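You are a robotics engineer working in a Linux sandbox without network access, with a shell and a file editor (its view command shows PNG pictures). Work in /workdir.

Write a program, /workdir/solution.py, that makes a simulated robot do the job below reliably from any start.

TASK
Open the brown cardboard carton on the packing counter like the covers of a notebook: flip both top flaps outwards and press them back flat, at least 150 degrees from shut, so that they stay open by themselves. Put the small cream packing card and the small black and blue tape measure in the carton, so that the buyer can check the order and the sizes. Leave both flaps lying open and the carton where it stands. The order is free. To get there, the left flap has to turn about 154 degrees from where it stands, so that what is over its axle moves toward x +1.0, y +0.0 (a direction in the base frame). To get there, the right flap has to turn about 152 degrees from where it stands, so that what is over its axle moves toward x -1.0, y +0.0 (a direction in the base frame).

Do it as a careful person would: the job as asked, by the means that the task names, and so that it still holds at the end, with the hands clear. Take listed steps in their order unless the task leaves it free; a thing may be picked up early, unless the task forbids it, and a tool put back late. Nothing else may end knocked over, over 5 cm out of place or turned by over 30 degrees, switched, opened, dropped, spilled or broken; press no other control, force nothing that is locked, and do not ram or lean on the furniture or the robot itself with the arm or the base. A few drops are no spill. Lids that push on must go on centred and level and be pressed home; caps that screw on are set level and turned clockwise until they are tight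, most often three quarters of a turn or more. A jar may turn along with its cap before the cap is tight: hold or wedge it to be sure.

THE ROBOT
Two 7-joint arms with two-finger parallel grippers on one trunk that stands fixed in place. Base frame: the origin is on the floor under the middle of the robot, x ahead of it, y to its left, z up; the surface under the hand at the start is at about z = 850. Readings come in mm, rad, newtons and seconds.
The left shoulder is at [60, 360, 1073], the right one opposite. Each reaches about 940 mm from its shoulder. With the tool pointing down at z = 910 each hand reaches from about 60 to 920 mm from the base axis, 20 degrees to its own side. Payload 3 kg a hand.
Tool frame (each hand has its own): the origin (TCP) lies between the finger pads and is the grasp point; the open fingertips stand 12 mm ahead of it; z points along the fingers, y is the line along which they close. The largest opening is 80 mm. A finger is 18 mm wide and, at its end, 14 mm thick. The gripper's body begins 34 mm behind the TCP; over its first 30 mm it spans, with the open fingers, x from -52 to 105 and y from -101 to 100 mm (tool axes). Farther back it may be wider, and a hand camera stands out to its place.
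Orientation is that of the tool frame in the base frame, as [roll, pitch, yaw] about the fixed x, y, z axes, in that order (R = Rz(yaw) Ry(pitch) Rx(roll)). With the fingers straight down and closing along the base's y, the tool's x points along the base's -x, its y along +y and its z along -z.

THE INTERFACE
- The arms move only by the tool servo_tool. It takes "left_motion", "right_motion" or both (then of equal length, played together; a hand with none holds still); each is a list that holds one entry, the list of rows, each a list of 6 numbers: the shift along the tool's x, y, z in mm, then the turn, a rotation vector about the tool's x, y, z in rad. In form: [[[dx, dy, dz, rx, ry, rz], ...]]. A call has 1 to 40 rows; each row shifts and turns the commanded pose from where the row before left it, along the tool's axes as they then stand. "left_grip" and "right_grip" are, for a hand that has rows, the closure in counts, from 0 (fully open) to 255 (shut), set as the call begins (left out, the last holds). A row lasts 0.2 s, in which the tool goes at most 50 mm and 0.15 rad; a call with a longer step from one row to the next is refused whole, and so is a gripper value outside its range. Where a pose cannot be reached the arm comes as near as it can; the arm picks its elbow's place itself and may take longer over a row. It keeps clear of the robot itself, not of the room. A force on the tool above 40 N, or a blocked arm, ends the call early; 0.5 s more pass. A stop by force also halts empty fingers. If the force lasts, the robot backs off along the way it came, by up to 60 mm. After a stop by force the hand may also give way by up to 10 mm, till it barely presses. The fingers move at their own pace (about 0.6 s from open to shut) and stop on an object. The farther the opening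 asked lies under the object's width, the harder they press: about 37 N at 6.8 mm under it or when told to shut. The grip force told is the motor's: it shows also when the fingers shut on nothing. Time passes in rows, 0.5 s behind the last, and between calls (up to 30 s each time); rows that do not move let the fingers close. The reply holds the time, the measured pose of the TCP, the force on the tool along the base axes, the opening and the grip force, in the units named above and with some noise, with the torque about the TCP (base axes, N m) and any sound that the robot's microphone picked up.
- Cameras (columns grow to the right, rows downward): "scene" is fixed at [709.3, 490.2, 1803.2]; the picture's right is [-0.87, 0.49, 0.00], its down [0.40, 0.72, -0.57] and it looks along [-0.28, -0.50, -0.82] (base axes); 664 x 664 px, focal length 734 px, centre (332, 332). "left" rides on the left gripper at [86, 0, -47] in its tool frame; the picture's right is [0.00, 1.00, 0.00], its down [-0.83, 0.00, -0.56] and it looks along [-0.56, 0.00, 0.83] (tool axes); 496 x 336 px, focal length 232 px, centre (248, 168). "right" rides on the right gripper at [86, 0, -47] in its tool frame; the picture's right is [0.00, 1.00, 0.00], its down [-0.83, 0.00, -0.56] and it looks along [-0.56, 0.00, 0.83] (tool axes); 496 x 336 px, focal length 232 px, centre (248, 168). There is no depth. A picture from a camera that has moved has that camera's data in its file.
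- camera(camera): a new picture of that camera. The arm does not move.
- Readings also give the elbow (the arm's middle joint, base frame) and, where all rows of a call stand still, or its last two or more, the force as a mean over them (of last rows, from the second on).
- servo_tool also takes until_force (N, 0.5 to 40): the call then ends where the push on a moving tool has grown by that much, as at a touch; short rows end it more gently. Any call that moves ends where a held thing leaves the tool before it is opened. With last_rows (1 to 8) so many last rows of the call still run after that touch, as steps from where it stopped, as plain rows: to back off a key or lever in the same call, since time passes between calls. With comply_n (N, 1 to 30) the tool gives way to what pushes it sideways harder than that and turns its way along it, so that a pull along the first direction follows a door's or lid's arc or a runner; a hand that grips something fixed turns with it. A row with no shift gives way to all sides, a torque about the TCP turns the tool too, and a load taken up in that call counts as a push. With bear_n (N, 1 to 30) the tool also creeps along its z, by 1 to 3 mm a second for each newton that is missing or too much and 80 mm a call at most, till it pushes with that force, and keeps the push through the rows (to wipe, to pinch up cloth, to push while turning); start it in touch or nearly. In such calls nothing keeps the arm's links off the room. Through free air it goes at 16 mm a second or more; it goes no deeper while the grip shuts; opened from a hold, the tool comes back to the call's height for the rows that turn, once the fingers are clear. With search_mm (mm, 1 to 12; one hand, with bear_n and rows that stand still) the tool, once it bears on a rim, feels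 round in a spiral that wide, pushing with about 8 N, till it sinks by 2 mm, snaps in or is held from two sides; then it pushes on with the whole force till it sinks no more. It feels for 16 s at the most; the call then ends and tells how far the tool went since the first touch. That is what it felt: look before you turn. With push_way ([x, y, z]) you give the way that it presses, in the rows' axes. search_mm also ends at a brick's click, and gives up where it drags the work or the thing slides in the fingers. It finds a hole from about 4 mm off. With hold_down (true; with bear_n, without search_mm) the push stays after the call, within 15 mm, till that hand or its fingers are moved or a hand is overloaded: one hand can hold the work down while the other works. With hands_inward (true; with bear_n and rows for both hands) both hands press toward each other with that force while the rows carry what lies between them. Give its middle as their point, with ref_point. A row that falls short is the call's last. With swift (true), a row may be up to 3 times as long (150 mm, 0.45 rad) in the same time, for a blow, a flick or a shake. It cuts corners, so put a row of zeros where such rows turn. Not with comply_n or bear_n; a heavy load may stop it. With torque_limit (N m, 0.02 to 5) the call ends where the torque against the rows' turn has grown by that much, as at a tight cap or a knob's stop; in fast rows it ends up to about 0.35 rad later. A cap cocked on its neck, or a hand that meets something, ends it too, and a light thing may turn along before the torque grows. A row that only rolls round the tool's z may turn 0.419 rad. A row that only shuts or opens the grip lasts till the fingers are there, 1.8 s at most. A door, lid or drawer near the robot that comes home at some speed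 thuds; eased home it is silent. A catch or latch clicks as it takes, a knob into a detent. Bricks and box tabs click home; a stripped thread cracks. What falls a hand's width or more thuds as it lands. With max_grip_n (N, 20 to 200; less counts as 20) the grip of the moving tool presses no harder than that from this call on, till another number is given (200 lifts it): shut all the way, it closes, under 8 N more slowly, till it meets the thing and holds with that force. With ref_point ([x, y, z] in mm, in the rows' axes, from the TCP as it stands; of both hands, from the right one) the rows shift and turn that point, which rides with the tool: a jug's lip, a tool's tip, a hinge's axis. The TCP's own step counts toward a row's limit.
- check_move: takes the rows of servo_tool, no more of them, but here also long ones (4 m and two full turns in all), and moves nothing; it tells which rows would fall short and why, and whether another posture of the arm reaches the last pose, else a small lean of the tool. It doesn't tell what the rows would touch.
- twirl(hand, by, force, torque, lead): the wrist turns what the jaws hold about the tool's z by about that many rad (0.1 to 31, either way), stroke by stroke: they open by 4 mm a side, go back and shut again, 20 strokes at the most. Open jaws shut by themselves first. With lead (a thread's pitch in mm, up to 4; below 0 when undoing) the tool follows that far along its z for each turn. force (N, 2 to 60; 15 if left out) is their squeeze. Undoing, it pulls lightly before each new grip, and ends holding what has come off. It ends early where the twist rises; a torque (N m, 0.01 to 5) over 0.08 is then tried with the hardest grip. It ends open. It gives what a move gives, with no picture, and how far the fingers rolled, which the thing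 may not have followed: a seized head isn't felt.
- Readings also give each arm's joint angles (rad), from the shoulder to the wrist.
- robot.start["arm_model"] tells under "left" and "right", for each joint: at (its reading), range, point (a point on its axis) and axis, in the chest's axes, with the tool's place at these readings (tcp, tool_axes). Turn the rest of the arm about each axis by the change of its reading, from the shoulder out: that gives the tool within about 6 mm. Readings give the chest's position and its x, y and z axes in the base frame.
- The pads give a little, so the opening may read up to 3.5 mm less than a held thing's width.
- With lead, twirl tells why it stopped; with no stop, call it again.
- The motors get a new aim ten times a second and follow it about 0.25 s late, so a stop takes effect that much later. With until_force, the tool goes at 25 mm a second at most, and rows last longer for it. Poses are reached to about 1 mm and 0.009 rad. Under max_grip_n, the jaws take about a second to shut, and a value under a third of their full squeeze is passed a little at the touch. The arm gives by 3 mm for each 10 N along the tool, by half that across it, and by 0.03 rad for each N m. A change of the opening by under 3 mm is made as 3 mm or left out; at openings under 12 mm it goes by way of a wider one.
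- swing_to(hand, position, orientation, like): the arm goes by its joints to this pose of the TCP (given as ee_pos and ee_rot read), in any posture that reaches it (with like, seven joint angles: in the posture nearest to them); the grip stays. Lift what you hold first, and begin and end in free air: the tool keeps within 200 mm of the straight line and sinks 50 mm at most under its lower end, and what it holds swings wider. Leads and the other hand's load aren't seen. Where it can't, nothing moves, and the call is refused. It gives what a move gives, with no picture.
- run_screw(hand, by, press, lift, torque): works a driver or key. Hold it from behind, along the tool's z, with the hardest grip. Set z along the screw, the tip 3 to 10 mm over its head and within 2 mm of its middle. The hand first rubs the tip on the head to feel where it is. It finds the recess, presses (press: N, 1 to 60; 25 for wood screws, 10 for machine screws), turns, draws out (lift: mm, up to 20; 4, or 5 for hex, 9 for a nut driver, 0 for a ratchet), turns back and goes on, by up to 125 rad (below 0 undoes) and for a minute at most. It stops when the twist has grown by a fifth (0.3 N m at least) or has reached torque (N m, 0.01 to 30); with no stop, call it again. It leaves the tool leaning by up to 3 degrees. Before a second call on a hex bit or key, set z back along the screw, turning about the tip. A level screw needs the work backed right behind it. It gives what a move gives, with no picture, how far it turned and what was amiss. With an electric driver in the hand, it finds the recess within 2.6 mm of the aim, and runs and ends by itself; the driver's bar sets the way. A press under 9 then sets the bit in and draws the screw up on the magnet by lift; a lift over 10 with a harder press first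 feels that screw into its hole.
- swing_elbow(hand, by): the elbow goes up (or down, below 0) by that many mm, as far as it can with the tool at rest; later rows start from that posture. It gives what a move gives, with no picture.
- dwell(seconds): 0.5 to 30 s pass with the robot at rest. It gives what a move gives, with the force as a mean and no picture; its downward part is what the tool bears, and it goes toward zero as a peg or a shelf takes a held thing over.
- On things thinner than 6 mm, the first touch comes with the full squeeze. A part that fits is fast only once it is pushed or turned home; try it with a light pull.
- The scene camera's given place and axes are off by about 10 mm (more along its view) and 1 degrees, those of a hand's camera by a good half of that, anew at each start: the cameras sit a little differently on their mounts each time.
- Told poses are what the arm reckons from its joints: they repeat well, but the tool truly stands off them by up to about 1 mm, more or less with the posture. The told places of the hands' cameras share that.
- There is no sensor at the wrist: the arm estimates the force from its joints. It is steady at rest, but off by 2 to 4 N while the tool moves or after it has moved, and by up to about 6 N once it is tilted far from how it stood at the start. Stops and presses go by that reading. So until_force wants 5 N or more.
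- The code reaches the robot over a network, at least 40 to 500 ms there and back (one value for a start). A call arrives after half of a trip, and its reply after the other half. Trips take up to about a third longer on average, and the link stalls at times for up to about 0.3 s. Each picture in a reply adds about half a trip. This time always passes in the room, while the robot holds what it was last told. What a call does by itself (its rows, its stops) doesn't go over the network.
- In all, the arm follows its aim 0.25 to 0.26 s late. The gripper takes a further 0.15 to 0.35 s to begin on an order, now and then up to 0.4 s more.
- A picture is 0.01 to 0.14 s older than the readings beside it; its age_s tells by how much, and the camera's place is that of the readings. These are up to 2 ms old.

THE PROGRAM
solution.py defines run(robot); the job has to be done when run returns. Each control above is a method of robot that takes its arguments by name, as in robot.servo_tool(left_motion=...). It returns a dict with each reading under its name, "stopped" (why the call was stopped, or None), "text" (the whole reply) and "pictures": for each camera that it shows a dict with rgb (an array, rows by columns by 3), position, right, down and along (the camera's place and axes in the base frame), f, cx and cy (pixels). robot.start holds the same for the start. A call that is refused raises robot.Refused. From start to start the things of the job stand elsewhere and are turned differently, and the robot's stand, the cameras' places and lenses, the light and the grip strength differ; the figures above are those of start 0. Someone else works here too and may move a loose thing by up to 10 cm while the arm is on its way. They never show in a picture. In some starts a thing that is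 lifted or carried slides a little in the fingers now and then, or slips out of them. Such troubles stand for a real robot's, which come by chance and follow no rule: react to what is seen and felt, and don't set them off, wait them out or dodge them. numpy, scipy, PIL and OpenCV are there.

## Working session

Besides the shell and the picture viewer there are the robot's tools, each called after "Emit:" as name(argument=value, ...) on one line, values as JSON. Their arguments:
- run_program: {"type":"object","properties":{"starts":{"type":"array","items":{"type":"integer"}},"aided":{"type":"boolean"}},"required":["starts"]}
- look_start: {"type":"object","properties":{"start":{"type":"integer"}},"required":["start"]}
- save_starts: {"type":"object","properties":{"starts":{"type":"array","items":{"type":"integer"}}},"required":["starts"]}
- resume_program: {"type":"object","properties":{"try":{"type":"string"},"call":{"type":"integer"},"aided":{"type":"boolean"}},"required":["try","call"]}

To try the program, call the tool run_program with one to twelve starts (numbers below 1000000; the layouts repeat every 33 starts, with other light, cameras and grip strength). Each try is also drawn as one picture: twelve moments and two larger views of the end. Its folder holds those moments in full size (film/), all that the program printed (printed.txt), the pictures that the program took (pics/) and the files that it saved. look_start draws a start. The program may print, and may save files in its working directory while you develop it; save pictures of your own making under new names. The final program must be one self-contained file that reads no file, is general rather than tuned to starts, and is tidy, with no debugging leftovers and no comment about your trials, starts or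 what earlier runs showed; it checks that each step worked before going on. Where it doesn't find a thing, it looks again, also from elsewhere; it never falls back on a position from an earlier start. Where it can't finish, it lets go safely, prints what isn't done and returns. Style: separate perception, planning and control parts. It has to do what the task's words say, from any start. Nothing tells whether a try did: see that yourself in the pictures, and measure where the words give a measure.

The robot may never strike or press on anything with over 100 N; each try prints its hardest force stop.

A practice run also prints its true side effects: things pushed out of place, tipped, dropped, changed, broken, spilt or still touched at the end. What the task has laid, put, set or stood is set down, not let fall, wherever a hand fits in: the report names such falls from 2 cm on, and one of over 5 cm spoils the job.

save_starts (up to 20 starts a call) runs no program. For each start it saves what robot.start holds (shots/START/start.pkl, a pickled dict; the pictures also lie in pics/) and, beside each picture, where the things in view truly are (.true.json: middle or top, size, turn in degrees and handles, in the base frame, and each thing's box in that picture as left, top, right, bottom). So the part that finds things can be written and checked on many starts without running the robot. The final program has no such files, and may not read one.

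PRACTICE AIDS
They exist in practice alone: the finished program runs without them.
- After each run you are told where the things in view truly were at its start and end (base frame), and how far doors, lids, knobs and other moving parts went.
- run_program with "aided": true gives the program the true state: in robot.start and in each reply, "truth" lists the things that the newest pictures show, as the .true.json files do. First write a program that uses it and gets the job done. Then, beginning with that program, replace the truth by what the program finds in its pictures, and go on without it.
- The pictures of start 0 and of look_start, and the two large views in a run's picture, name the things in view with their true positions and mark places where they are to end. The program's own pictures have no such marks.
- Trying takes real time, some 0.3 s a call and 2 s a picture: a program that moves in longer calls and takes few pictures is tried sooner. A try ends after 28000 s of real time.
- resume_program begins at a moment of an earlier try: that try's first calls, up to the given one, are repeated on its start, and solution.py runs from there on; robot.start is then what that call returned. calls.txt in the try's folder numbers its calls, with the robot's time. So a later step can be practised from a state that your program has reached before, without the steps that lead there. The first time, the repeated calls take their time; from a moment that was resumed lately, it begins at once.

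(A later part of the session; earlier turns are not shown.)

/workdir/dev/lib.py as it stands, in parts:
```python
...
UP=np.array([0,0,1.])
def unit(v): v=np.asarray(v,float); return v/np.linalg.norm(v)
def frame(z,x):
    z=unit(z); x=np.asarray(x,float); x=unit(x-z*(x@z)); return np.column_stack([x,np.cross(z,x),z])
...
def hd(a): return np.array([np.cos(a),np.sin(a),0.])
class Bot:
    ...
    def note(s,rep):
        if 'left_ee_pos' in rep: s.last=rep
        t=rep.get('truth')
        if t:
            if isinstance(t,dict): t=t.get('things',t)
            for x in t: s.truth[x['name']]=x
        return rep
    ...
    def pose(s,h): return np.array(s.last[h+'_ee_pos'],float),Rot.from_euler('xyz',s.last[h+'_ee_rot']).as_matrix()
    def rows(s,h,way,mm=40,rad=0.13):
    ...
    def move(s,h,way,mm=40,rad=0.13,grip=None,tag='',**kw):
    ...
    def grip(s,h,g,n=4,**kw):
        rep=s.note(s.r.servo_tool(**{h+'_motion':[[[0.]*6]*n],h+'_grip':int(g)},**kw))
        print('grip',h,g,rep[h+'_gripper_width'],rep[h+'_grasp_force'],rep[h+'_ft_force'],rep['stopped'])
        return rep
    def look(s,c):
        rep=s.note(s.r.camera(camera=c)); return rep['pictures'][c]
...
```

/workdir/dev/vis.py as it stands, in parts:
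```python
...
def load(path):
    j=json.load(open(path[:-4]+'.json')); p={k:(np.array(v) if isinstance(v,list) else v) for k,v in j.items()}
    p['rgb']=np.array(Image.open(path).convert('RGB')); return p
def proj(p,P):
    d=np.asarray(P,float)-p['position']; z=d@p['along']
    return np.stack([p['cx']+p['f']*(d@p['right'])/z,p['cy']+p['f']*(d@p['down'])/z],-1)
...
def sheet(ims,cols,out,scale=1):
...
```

```bash
cd /workdir; cut -c1-420 runs/006_start32/printed.txt | head -8;  tail -n +9 runs/006_start32/printed.txt | cut -c1-250
```

```text
 left t 2.4 p [ 400.8  519.9 1259.6] err [ 0.8 -0.1 -0.4] F [0.9, 0.5, 0.4] w 80.0 q [-0.033, -0.585, -0.288, 2.122, -0.154, 1.583, -0.278] stop None []
 right t 4.2 p [ 419.7 -320.3 1100.4] err [-0.3 -0.3  0.4] F [-0.5, -1.2, -0.2] w 80.0 q [0.087, -0.607, 0.019, 2.574, 0.014, 1.171, 0.096] stop None []
{'stopped': None, 'text': 'every row is in reach', 'every row is in reach': '', 'pictures': {}}
-550 35 0 13 every row is in reach
-550 35 15 13 every row is in reach
-550 50 0 13 every row is in reach
-550 50 15 13 every row is in reach
-500 35 0 13 every row is in reach
-500 35 15 13 every row is in reach
-500 50 0 13 every row is in reach
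-500 50 15 13 every row is in reach
-450 35 0 13 right hand would fall short: row 12, 13 (row 12: the arm would meet the robot's body; short by 27.0 mm and 0.0 rad; no clear posture reaches the last pose from here; it does with the tool turned by [-0.209, 0.297, 0.367] rad about the ba
-450 35 15 13 right hand would fall short: row 13 (row 13: the arm would meet the robot's body; short by 42.0 mm and 0.0 rad; another posture of the arm reaches the last pose)
-450 50 0 13 right hand would fall short: row 13 (row 13: the arm would meet the robot's body; short by 10.0 mm and 0.0 rad; no clear posture reaches the last pose from here; it does with the tool turned by [-0.192, 0.175, 0.0] rad about the base axe
-450 50 15 13 every row is in reach
-450 60 0 13 every row is in reach
-450 60 15 12 every row is in reach
-400 50 0 13 right hand would fall short: row 12, 13 (row 12: the arm would meet the robot's body; short by 46.0 mm and 0.0 rad; no clear posture reaches the last pose from here; it does with the tool turned by [-0.279, 0.244, 0.367] rad about the ba
-400 50 15 13 right hand would fall short: row 12, 13 (row 12: the arm would meet the robot's body; short by 38.0 mm and 0.0 rad; no clear posture reaches the last pose from here; it does with the tool turned by [0.07, 0.0, 0.244] rad about the base 
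-400 65 0 13 right hand would fall short: row 13 (row 13: the arm would meet the robot's body; short by 34.0 mm and 0.0 rad; no clear posture reaches the last pose from here; it does with the tool turned by [-0.175, 0.087, 0.192] rad about the base a
-400 65 15 12 every row is in reach
-300 -50 0 13 right hand would fall short: row 12, 13 (row 12: the arm would meet the robot's body; short by 29.0 mm and 0.0 rad; no clear posture reaches the last pose from here; it does with the tool turned by [0.0, 0.0, -0.524] rad about the base 
-300 -50 15 13 right hand would fall short: row 13 (row 13: the arm would meet the robot's body; short by 17.0 mm and 0.0 rad; no clear posture reaches the last pose from here; it does with the tool turned by [-0.07, 0.0, -0.244] rad about the base a
-300 -65 0 13 right hand would fall short: row 13 (row 13: the arm would meet the robot's body; short by 21.0 mm and 0.0 rad; no clear posture reaches the last pose from here; it does with the tool turned by [-0.175, -0.07, -0.192] rad about the base
-300 -65 15 12 every row is in reach
-250 -35 0 13 right hand would fall short: row 12, 13 (row 12: the arm would meet the robot's body; short by 17.0 mm and 0.0 rad; no clear posture reaches the last pose from here; it does with the tool turned by [0.0, 0.0, -0.262] rad about the base 
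-250 -35 15 13 every row is in reach
-250 -50 0 13 every row is in reach
-250 -50 15 13 every row is in reach
-200 -35 0 13 every row is in reach
-200 -35 15 13 every row is in reach
-200 -50 0 13 every row is in reach
-200 -50 15 13 every row is in reach
```

```bash
cd /workdir; cat > dev/e5.py <<'E'
CP=np.array([86.,0,-47]); 
def view(cam,tgt,yaw):
    a=unit(np.array(tgt,float)-cam); d=hd(np.radians(yaw)); d=unit(d-a*(d@a))
    x=-0.563*a-0.826*d; z=0.826*a-0.563*d
    R=frame(z,x); return np.array(cam)-R@CP,R
def both(b,L,R):
    l=b.rows('left',[L]); r=b.rows('right',[R]); n=max(len(l),len(r))
    l+=[[0.]*6]*(n-len(l)); r+=[[0.]*6]*(n-len(r))
    rep=b.note(b.r.servo_tool(left_motion=[l],right_motion=[r]))
    print(n,b.pose('left')[0]-L[0],b.pose('right')[0]-R[0],rep['left_joint angles'],rep['right_joint angles'],rep['stopped'])
def run(robot):
    b=Bot(robot)
    out=[]
    S=[(((400,150,1340),(590,120,850),180),((400,-380,1330),(540,-300,850),180)),
       (((550,130,1340),(620,200,850),150),((550,-360,1330),(600,-250,850),215)),
       (((550,400,1340),(620,300,850),205),((550,-100,1340),(620,-150,850),165)),
       (((380,420,1320),(560,330,850),170),((380,-80,1320),(600,-30,850),195))]
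    for L,R in S:
        both(b,view(*[np.array(v,float) for v in L]),view(*[np.array(v,float) for v in R]))
        for c in('left','right'):
            rep=b.note(robot.camera(camera=c)); out.append((c,dict(rep)))
    pickle.dump((out,b.truth),open('survey.pkl','wb'))
E
cat > dev/e6.py <<'E'
def run(robot):
    b=Bot(robot)
    R=frame([0,.826,-.563],[0,-.563,-.826])
    b.move('left',[([450,250,1200],frame(-UP,hd(np.pi)))])
    b.move('right',[(np.array([450,-130,1260])-R@[86,0,-47],R)])
    b.look('right')
    b.move('left',[([450,250,1200],frame(-UP,hd(np.pi/2)))]); b.look('right')
    b.grip('left',255); b.look('right')
E
sed -i 's/x=-0.563\*a-0.826\*d; z=0.826\*a-0.563\*d/x=-0.563*a+0.826*d; z=0.826*a+0.563*d/' dev/e5.py
cat dev/lib.py dev/e6.py > solution.py
```

```text
(no output)
```

Emit:
run_program(starts=[3])

```text
start 3: the program ran to its end; ended at 11 s after 7 calls; force stops 0; side effects: none; picture: runs/007_start3/film.png
truly, at the start (base frame, mm): left flap middle [667.0, 61.0, 952.0], turned to 10.8 degrees (shut 0.0, open 170.0); right flap middle [543.0, 56.0, 954.0], turned to 12.9 degrees (shut 0.0, open 170.0); packing card middle [460.0, -370.0, 850.0], turned -90.0 degrees; unsealed red-marked Brivenn t-shirt carton middle [605.0, 58.0, 895.0], turned -178.0 degrees; tape measure middle [424.0, 362.0, 883.0], turned 119.0 degrees; bagged t-shirt middle [603.0, 56.0, 917.0]; rubber stamp middle [630.0, -280.0, 889.0], turned -90.0 degrees; lid middle [850.0, 150.0, 1060.0], turned -90.0 degrees; bagged t-shirt middle [604.0, 59.0, 892.0]; bagged t-shirt middle [605.0, 61.0, 867.0]
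truly, at the end (base frame, mm): left flap middle [667.0, 61.0, 952.0], turned to 10.8 degrees (shut 0.0, open 170.0); right flap middle [543.0, 56.0, 954.0], turned to 12.9 degrees (shut 0.0, open 170.0); packing card middle [460.0, -370.0, 850.0], turned -90.0 degrees; unsealed red-marked Brivenn t-shirt carton middle [605.0, 58.0, 895.0], turned -178.0 degrees; tape measure middle [424.0, 362.0, 883.0], turned 119.0 degrees; bagged t-shirt middle [603.0, 56.0, 917.0]; bagged t-shirt middle [604.0, 59.0, 892.0]; bagged t-shirt middle [605.0, 61.0, 867.0]; lid middle [850.0, 150.0, 1060.0], turned -90.0 degrees
truly, parts that move: left flap turns from 0 (shut) to 170 (open) degrees: 10.8 at the start, 10.8 to 10.8 on the way, 10.8 at the end; right flap turns from 0 (shut) to 170 (open) degrees: 12.9 at the start, 12.9 to 12.9 on the way, 12.9 at the end
 left t 1.1 p [ 449.7  250.1 1200.2] err [-0.3  0.1  0.2] F [0.4, 0.5, -2.0] w 80.0 q [0.103, -0.494, 0.138, 2.229, 0.065, 1.403, 0.215] stop None []
 right t 4.5 p [ 449.5  -42.9 1304.6] err [-0.5 -0.2  0. ] F [1.7, -1.6, -1.1] w 80.0 q [0.723, -0.454, -0.22, 2.185, 0.873, 1.03, -1.4] stop None []
 left t 8.1 p [ 449.6  249.4 1199.6] err [-0.4 -0.6 -0.4] F [-0.2, 0.4, -0.7] w 80.0 q [0.4, -0.489, -0.098, 2.229, -0.047, 1.403, -1.258] stop None []
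grip left 255 0.0 15.5 [0.1, 0.6, -0.8] None
```

```bash
cd /workdir; cat dev/lib.py dev/e5.py > solution.py; cd dev; python3 -c "
from vis import *
fs=sorted(glob.glob('../runs/007_start3/pics/*right.png'))[1:]
ims=[]
for f in fs:
    p=load(f)
    X,Z=np.meshgrid(np.arange(450-140,450+140,.5),np.arange(1200+330,1200-30,-.5))
    uv=proj(p,np.stack([X,X*0+250,Z],-1)).astype(np.float32)-.5
    r=cv2.remap(p['rgb'],uv[...,0],uv[...,1],cv2.INTER_CUBIC)
    for k in range(0,320,20): cv2.line(r,(0,(330-k)*2),(560,(330-k)*2),(255,0,0),1) if k%100==0 else cv2.line(r,(0,(330-k)*2),(20,(330-k)*2),(255,0,0),1)
    for k in range(-120,121,20): cv2.line(r,((140+k)*2,700),((140+k)*2,720 if k%100 else 0),(0,160,0),1)
    ims.append(r)
sheet(ims,3,'a.png')
"
```

```text
(no output)
```

View /workdir/dev/a.png

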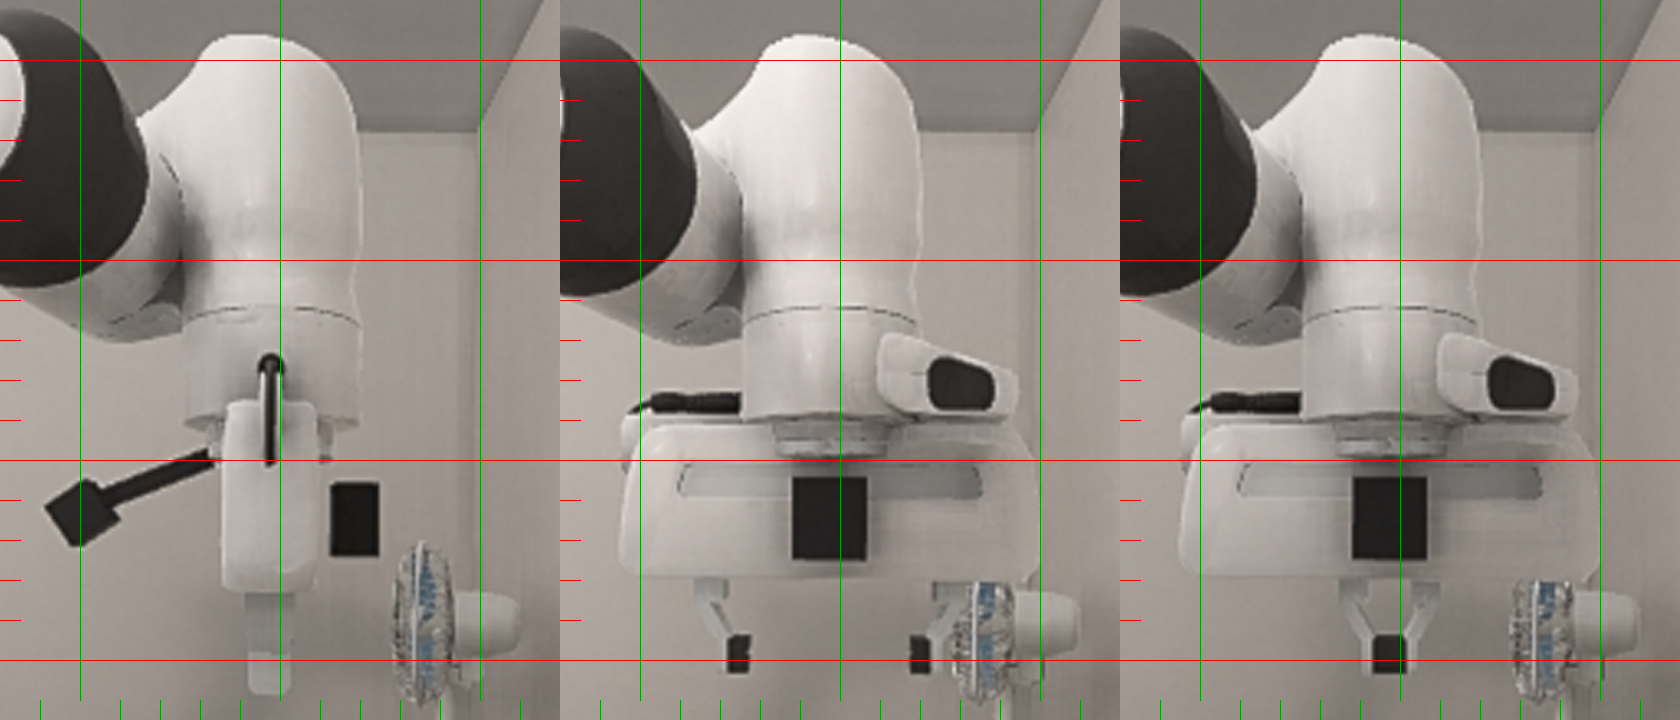

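Emit:
run_program(starts=[41,45,48,51,56,68], aided=true)

```text
start 41: the program ran to its end; ended at 12 s after 12 calls; force stops 0; side effects: none; picture: runs/008_start41/film.png
truly, at the start (base frame, mm): left flap middle [492.0, 29.0, 952.0], turned to 10.8 degrees (shut 0.0, open 170.0); right flap middle [406.0, 119.0, 954.0], turned to 12.9 degrees (shut 0.0, open 170.0); packing card middle [360.0, -370.0, 850.0], turned -90.0 degrees; unsealed red-marked Brivenn t-shirt carton middle [449.0, 74.0, 895.0], turned 134.0 degrees; tape measure middle [640.0, 384.0, 883.0], turned -116.0 degrees; lid middle [750.0, 150.0, 1060.0], turned -90.0 degrees; bagged t-shirt middle [446.0, 74.0, 917.0]; rubber stamp middle [530.0, -280.0, 889.0], turned -90.0 degrees; bagged t-shirt middle [449.0, 75.0, 892.0]; ink pad middle [710.0, -270.0, 858.0], turned -90.0 degrees; water bottle middle [750.0, 150.0, 956.0], turned -90.0 degrees; tape dispenser middle [760.0, -70.0, 886.0], turned -90.0 degrees; tumbler middle [750.0, 270.0, 896.0], turned -90.0 degrees
truly, at the end (base frame, mm): left flap middle [492.0, 29.0, 952.0], turned to 10.8 degrees (shut 0.0, open 170.0); right flap middle [406.0, 119.0, 954.0], turned to 12.9 degrees (shut 0.0, open 170.0); packing card middle [360.0, -370.0, 850.0], turned -90.0 degrees; unsealed red-marked Brivenn t-shirt carton middle [449.0, 74.0, 895.0], turned 134.0 degrees; tape measure middle [640.0, 384.0, 883.0], turned -116.0 degrees; bagged t-shirt middle [446.0, 74.0, 917.0]; bagged t-shirt middle [449.0, 75.0, 892.0]; lid middle [750.0, 150.0, 1060.0], turned -90.0 degrees; iron plug middle [835.0, 490.0, 1050.0], turned -90.0 degrees; rubber stamp middle [530.0, -280.0, 889.0], turned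 -90.0 degrees
truly, parts that move: left flap turns from 0 (shut) to 170 (open) degrees: 10.8 at the start, 10.8 to 10.8 on the way, 10.8 at the end; right flap turns from 0 (shut) to 170 (open) degrees: 12.9 at the start, 12.9 to 12.9 on the way, 12.9 at the end; cash box key turns from 0 (shut) to 90 (open) degrees: 0 at the start, 0 to 0 on the way, 0 at the end; cash box lid turns from 0 (shut) to 105 (open) degrees: -0 at the start, -0 to -0 on the way, -0 at the end
6 [ 0.2  0.8 -0.5] [-0.8  1.   0.5] [0.164, -0.154, 0.216, 1.689, 0.178, 1.792, 0.386] [0.068, -0.243, -0.136, 1.812, 0.112, 1.897, -0.066] None
5 [-19.5   4.1   3.1] [ 1.2 -0.6 -1.3] [0.424, 0.714, 0.202, 0.473, -0.312, 2.461, 0.026] [0.157, 0.271, -0.052, 1.196, -0.073, 2.075, -0.557] None
8 [-0.7  0.3 -0.1] [-0.9 -0.5  0.3] [-0.234, 0.347, 0.003, 1.115, 0.386, 2.166, 0.276] [0.346, 0.635, -0.044, 0.609, 0.271, 2.286, 0.719] None
6 [ 0.7  0.2 -0.9] [-0.1  0.3 -0. ] [-0.11, -0.339, -0.016, 1.92, 0.045, 1.798, -0.307] [0.555, -0.087, 0.072, 1.656, 0.044, 1.716, 0.368] None

start 45: the program ran to its end; ended at 8 s after 12 calls; force stops 0; side effects: none; picture: runs/008_start45/film.png
truly, at the start (base frame, mm): left flap middle [684.0, -97.0, 952.0], turned to 10.8 degrees (shut 0.0, open 170.0); right flap middle [642.0, 20.0, 954.0], turned to 12.9 degrees (shut 0.0, open 170.0); packing card middle [560.0, -470.0, 850.0], turned -90.0 degrees; unsealed red-marked Brivenn t-shirt carton middle [663.0, -39.0, 895.0], turned 110.0 degrees; tape measure middle [706.0, 212.0, 883.0], turned 3.0 degrees; rubber stamp middle [730.0, -380.0, 889.0], turned -90.0 degrees; bagged t-shirt middle [660.0, -38.0, 917.0]
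truly, at the end (base frame, mm): left flap middle [684.0, -97.0, 952.0], turned to 10.8 degrees (shut 0.0, open 170.0); right flap middle [642.0, 20.0, 954.0], turned to 12.9 degrees (shut 0.0, open 170.0); packing card middle [560.0, -470.0, 850.0], turned -90.0 degrees; unsealed red-marked Brivenn t-shirt carton middle [663.0, -39.0, 895.0], turned 110.0 degrees; tape measure middle [706.0, 212.0, 883.0], turned 3.0 degrees; bagged t-shirt middle [660.0, -38.0, 917.0]
truly, parts that move: left flap turns from 0 (shut) to 170 (open) degrees: 10.8 at the start, 10.8 to 10.8 on the way, 10.8 at the end; right flap turns from 0 (shut) to 170 (open) degrees: 12.9 at the start, 12.9 to 12.9 on the way, 12.9 at the end
3 [0.4 0.2 0.4] [-0.4  0.5  0.1] [0.216, -0.152, 0.171, 1.689, 0.171, 1.789, 0.398] [0.007, -0.241, -0.086, 1.812, 0.122, 1.895, -0.084] None
5 [-19.6   4.    1.9] [ 0.6 -1.5 -0.6] [0.473, 0.717, 0.061, 0.464, -0.232, 2.461, -0.016] [0.108, 0.272, 0.007, 1.19, -0.089, 2.082, -0.543] None
8 [ 0.3 -0.4  0.5] [-0.8  0.4 -0.1] [-0.131, 0.358, -0.138, 1.101, 0.422, 2.185, 0.253] [0.323, 0.614, 0.012, 0.646, 0.241, 2.262, 0.723] None
6 [ 0.4  0.8 -0.9] [0.  0.4 0.5] [-0.035, -0.344, -0.075, 1.923, 0.026, 1.792, -0.29] [0.497, -0.08, 0.126, 1.646, 0.047, 1.726, 0.37] None

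start 48: the program ran to its end; ended at 10 s after 12 calls; force stops 0; side effects: none; picture: runs/008_start48/film.png
truly, at the start (base frame, mm): left flap middle [532.0, -50.0, 952.0], turned to 10.8 degrees (shut 0.0, open 170.0); right flap middle [408.0, -50.0, 954.0], turned to 12.9 degrees (shut 0.0, open 170.0); packing card middle [360.0, -470.0, 850.0], turned -90.0 degrees; unsealed red-marked Brivenn t-shirt carton middle [470.0, -50.0, 895.0], turned -180.0 degrees; tape measure middle [401.0, 195.0, 883.0], turned -120.0 degrees; lid middle [750.0, 50.0, 1060.0], turned -90.0 degrees; bagged t-shirt middle [468.0, -52.0, 917.0]; rubber stamp middle [530.0, -380.0, 889.0], turned -90.0 degrees; water bottle middle [750.0, 50.0, 956.0], turned -90.0 degrees; bagged t-shirt middle [469.0, -49.0, 892.0]; bagged t-shirt middle [470.0, -47.0, 867.0]
truly, at the end (base frame, mm): left flap middle [532.0, -50.0, 952.0], turned to 10.8 degrees (shut 0.0, open 170.0); right flap middle [408.0, -50.0, 954.0], turned to 12.9 degrees (shut 0.0, open 170.0); packing card middle [360.0, -470.0, 850.0], turned -90.0 degrees; unsealed red-marked Brivenn t-shirt carton middle [470.0, -50.0, 895.0], turned -180.0 degrees; tape measure middle [401.0, 195.0, 883.0], turned -120.0 degrees; bagged t-shirt middle [468.0, -52.0, 917.0]; bagged t-shirt middle [469.0, -49.0, 892.0]; lid middle [750.0, 50.0, 1060.0], turned -90.0 degrees; bagged t-shirt middle [470.0, -47.0, 867.0]; handkerchief middle [429.0, 532.0, 863.0], its own corners [[604.0, 348.0, 865.0], [608.0, 684.0, 862.0], [273.0, 702.0, 864.0], [269.0, 365.0, 863.0]], 100% lying open; tabletop ironing board middle [430.0, 530.0, 856.0], turned 90.0 degrees; iron plug middle [835.0, 390.0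, 1050.0], turned -90.0 degrees; iron heat dial middle [680.0, 615.0, 937.0], turned to 0.0 degrees (shut 0.0, open 270.0)
truly, parts that move: left flap turns from 0 (shut) to 170 (open) degrees: 10.8 at the start, 10.8 to 10.8 on the way, 10.8 at the end; right flap turns from 0 (shut) to 170 (open) degrees: 12.9 at the start, 12.9 to 12.9 on the way, 12.9 at the end; iron heat dial turns from 0 (shut) to 270 (open) degrees: 0 at the start, 0 to 0 on the way, 0 at the end
3 [-0.3 -0.1  0.3] [-0.1 -0.3  0.7] [0.37, -0.152, 0.033, 1.691, 0.154, 1.785, 0.414] [-0.028, -0.239, -0.058, 1.808, 0.126, 1.901, -0.087] None
5 [-19.6   4.6   2.6] [ 0.3 -0.1 -0.7] [0.471, 0.707, 0.052, 0.48, -0.216, 2.452, -0.005] [0.084, 0.269, 0.042, 1.196, -0.094, 2.077, -0.538] None
8 [ 2.  -1.2  0.2] [-0.5 -0.6 -0.2] [-0.072, 0.368, -0.215, 1.087, 0.436, 2.192, 0.239] [0.307, 0.602, 0.042, 0.667, 0.222, 2.25, 0.726] None
5 [-0.3  1.  -0.6] [ 0.7 -0.2  0.3] [0.04, -0.344, -0.138, 1.918, 0.016, 1.801, -0.271] [0.466, -0.082, 0.155, 1.648, 0.047, 1.726, 0.363] None

start 51: the program ran to its end; ended at 12 s after 12 calls; force stops 0; side effects: none; picture: runs/008_start51/film.png
truly, at the start (base frame, mm): left flap middle [673.0, 3.0, 952.0], turned to 10.8 degrees (shut 0.0, open 170.0); right flap middle [549.0, 9.0, 954.0], turned to 12.9 degrees (shut 0.0, open 170.0); packing card middle [460.0, -420.0, 850.0], turned -90.0 degrees; unsealed red-marked Brivenn t-shirt carton middle [611.0, 6.0, 895.0], turned 177.0 degrees; tape measure middle [704.0, 320.0, 883.0], turned -60.0 degrees; lid middle [850.0, 100.0, 1060.0], turned -90.0 degrees; bagged t-shirt middle [609.0, 4.0, 917.0]; bagged t-shirt middle [610.0, 7.0, 892.0]; rubber stamp middle [630.0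, -330.0, 889.0], turned -90.0 degrees; water bottle middle [850.0, 100.0, 956.0], turned -90.0 degrees; tumbler middle [850.0, 220.0, 896.0], turned -90.0 degrees; iron plug middle [935.0, 440.0, 1050.0], turned -90.0 degrees; pen pot middle [860.0, 360.0, 899.0], turned -90.0 degrees
truly, at the end (base frame, mm): left flap middle [673.0, 3.0, 952.0], turned to 10.8 degrees (shut 0.0, open 170.0); right flap middle [549.0, 9.0, 954.0], turned to 12.9 degrees (shut 0.0, open 170.0); packing card middle [460.0, -420.0, 850.0], turned -90.0 degrees; unsealed red-marked Brivenn t-shirt carton middle [611.0, 6.0, 895.0], turned 177.0 degrees; tape measure middle [704.0, 320.0, 883.0], turned -60.0 degrees; bagged t-shirt middle [609.0, 4.0, 917.0]; bagged t-shirt middle [610.0, 7.0, 892.0]; bagged t-shirt middle [611.0, 9.0, 867.0]; handkerchief middle [529.0, 582.0, 863.0], its own corners [[704.0, 398.0, 865.0], [708.0, 734.0, 862.0], [373.0, 752.0, 864.0], [369.0, 415.0, 863.0]], 100% lying open; tabletop ironing board middle [530.0, 580.0, 856.0], turned 90.0 degrees
truly, parts that move: left flap turns from 0 (shut) to 170 (open) degrees: 10.8 at the start, 10.8 to 10.8 on the way, 10.8 at the end; right flap turns from 0 (shut) to 170 (open) degrees: 12.9 at the start, 12.9 to 12.9 on the way, 12.9 at the end
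5 [-0.2 -0.5 -0. ] [-0.4 -0.2 -0.4] [0.206, -0.152, 0.183, 1.688, 0.171, 1.792, 0.396] [0.075, -0.243, -0.143, 1.812, 0.108, 1.895, -0.063] None
5 [-19.4   4.7   3.1] [-0.   1.2  0.5] [0.414, 0.702, 0.213, 0.496, -0.307, 2.45, 0.028] [0.166, 0.265, -0.059, 1.199, -0.073, 2.073, -0.557] None
8 [0.  0.4 1.6] [-0.3 -1.2 -0.3] [-0.314, 0.353, 0.117, 1.108, 0.347, 2.161, 0.297] [0.346, 0.628, -0.051, 0.62, 0.279, 2.281, 0.714] None
6 [-0.1 -0.6 -0.4] [-0.4  0.4 -0.3] [-0.276, -0.342, 0.12, 1.918, 0.08, 1.805, -0.346] [0.564, -0.084, 0.066, 1.651, 0.04, 1.724, 0.368] None

start 56: the program ran to its end; ended at 15 s after 12 calls; force stops 0; side effects: none; picture: runs/008_start56/film.png
truly, at the start (base frame, mm): left flap middle [727.0, -14.0, 952.0], turned to 10.8 degrees (shut 0.0, open 170.0); right flap middle [669.0, 95.0, 954.0], turned to 12.9 degrees (shut 0.0, open 170.0); packing card middle [610.0, -420.0, 850.0], turned -90.0 degrees; unsealed red-marked Brivenn t-shirt carton middle [698.0, 40.0, 895.0], turned 118.0 degrees; tape measure middle [807.0, 304.0, 883.0], turned -58.0 degrees
truly, at the end (base frame, mm): left flap middle [727.0, -14.0, 952.0], turned to 10.8 degrees (shut 0.0, open 170.0); right flap middle [669.0, 95.0, 954.0], turned to 12.9 degrees (shut 0.0, open 170.0); packing card middle [610.0, -420.0, 850.0], turned -90.0 degrees; unsealed red-marked Brivenn t-shirt carton middle [698.0, 40.0, 895.0], turned 118.0 degrees; tape measure middle [807.0, 304.0, 883.0], turned -58.0 degrees; bagged t-shirt middle [695.0, 41.0, 917.0]
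truly, parts that move: left flap turns from 0 (shut) to 170 (open) degrees: 10.8 at the start, 10.8 to 10.8 on the way, 10.8 at the end; right flap turns from 0 (shut) to 170 (open) degrees: 12.9 at the start, 12.9 to 12.9 on the way, 12.9 at the end
4 [ 0.1 -0.7  0.4] [-0.2  1.   0.2] [0.171, -0.152, 0.213, 1.686, 0.178, 1.794, 0.396] [0.024, -0.241, -0.099, 1.812, 0.12, 1.895, -0.072] None
5 [-18.9   3.9   1. ] [-0.4 -0.2 -0.7] [0.421, 0.721, 0.222, 0.469, -0.335, 2.463, 0.012] [0.126, 0.269, -0.009, 1.197, -0.089, 2.08, -0.553] None
8 [ 0.5 -0.1  0.4] [ 0.5 -0.7 -0.3] [-0.241, 0.351, 0.017, 1.11, 0.377, 2.166, 0.278] [0.328, 0.628, -0.003, 0.621, 0.248, 2.274, 0.723] None
6 [-0.8 -0.9 -1. ] [0.2 1.1 0.2] [-0.182, -0.342, 0.042, 1.923, 0.065, 1.801, -0.323] [0.515, -0.082, 0.11, 1.649, 0.049, 1.721, 0.368] None

start 68: the program ran to its end; ended at 9 s after 12 calls; force stops 0; side effects: none; picture: runs/008_start68/film.png
truly, at the start (base frame, mm): left flap middle [582.0, 50.0, 952.0], turned to 10.8 degrees (shut 0.0, open 170.0); right flap middle [458.0, 50.0, 954.0], turned to 12.9 degrees (shut 0.0, open 170.0); packing card middle [410.0, -370.0, 850.0], turned -90.0 degrees; unsealed red-marked Brivenn t-shirt carton middle [520.0, 50.0, 895.0], turned -180.0 degrees; tape measure middle [469.0, 274.0, 883.0], turned 171.0 degrees; lid middle [800.0, 150.0, 1060.0], turned -90.0 degrees; rubber stamp middle [580.0, -280.0, 889.0], turned -90.0 degrees; bagged t-shirt middle [518.0, 48.0, 917.0]; iron plug middle [885.0, 490.0, 1050.0], turned -90.0 degrees; bagged t-shirt middle [519.0, 51.0, 892.0]; bagged t-shirt middle [520.0, 53.0, 867.0]; water bottle middle [800.0, 150.0, 956.0], turned -90.0 degrees
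truly, at the end (base frame, mm): left flap middle [582.0, 50.0, 952.0], turned to 10.8 degrees (shut 0.0, open 170.0); right flap middle [458.0, 50.0, 954.0], turned to 12.9 degrees (shut 0.0, open 170.0); packing card middle [410.0, -370.0, 850.0], turned -90.0 degrees; unsealed red-marked Brivenn t-shirt carton middle [520.0, 50.0, 895.0], turned -180.0 degrees; tape measure middle [469.0, 274.0, 883.0], turned 171.0 degrees; bagged t-shirt middle [518.0, 48.0, 917.0]; bagged t-shirt middle [520.0, 53.0, 867.0]; lid middle [800.0, 150.0, 1060.0], turned -90.0 degrees
truly, parts that move: left flap turns from 0 (shut) to 170 (open) degrees: 10.8 at the start, 10.8 to 10.8 on the way, 10.8 at the end; right flap turns from 0 (shut) to 170 (open) degrees: 12.9 at the start, 12.9 to 12.9 on the way, 12.9 at the end; cash box key turns from 0 (shut) to 90 (open) degrees: 0 at the start, 0 to 0 on the way, 0 at the end; cash box lid turns from 0 (shut) to 105 (open) degrees: -0 at the start, -0 to -0 on the way, -0 at the end
6 [-0.3 -0.8  0.2] [ 0.4  0.1 -0.3] [0.195, -0.15, 0.194, 1.684, 0.169, 1.796, 0.401] [0.061, -0.241, -0.133, 1.812, 0.115, 1.894, -0.068] None
5 [-18.2   4.7   1.6] [ 0.1  0.5 -0.5] [0.419, 0.691, 0.192, 0.517, -0.298, 2.436, 0.012] [0.155, 0.271, -0.045, 1.194, -0.079, 2.079, -0.557] None
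8 [-0.9 -0.4  2. ] [-1.5 -0.5  0.1] [-0.298, 0.349, 0.099, 1.112, 0.353, 2.162, 0.302] [0.344, 0.621, -0.037, 0.632, 0.265, 2.276, 0.714] None
6 [-0.   0.6 -1.3] [ 1.2  0.6 -1.1] [-0.26, -0.342, 0.105, 1.92, 0.077, 1.805, -0.354] [0.55, -0.087, 0.077, 1.658, 0.042, 1.712, 0.368] None
```

```bash
cd /workdir/dev; ls ../runs/008_start41; python3 -c "
from vis import *
ims=[]
for s in (41,56):
    out,tr=pickle.load(open(f'../runs/008_start{s}/survey.pkl','rb'))
    ims+=[r['pictures'][c]['rgb'] for c,r in out if c=='left']+[r['pictures'][c]['rgb'] for c,r in out if c=='right']
sheet(ims,4,'a.png')
print(cv2.__version__, hasattr(cv2,'SIFT_create'))
"
```

```text
calls.txt
film
film.png
pics
printed.txt
solution.py
survey.pkl
4.12.0 True
```

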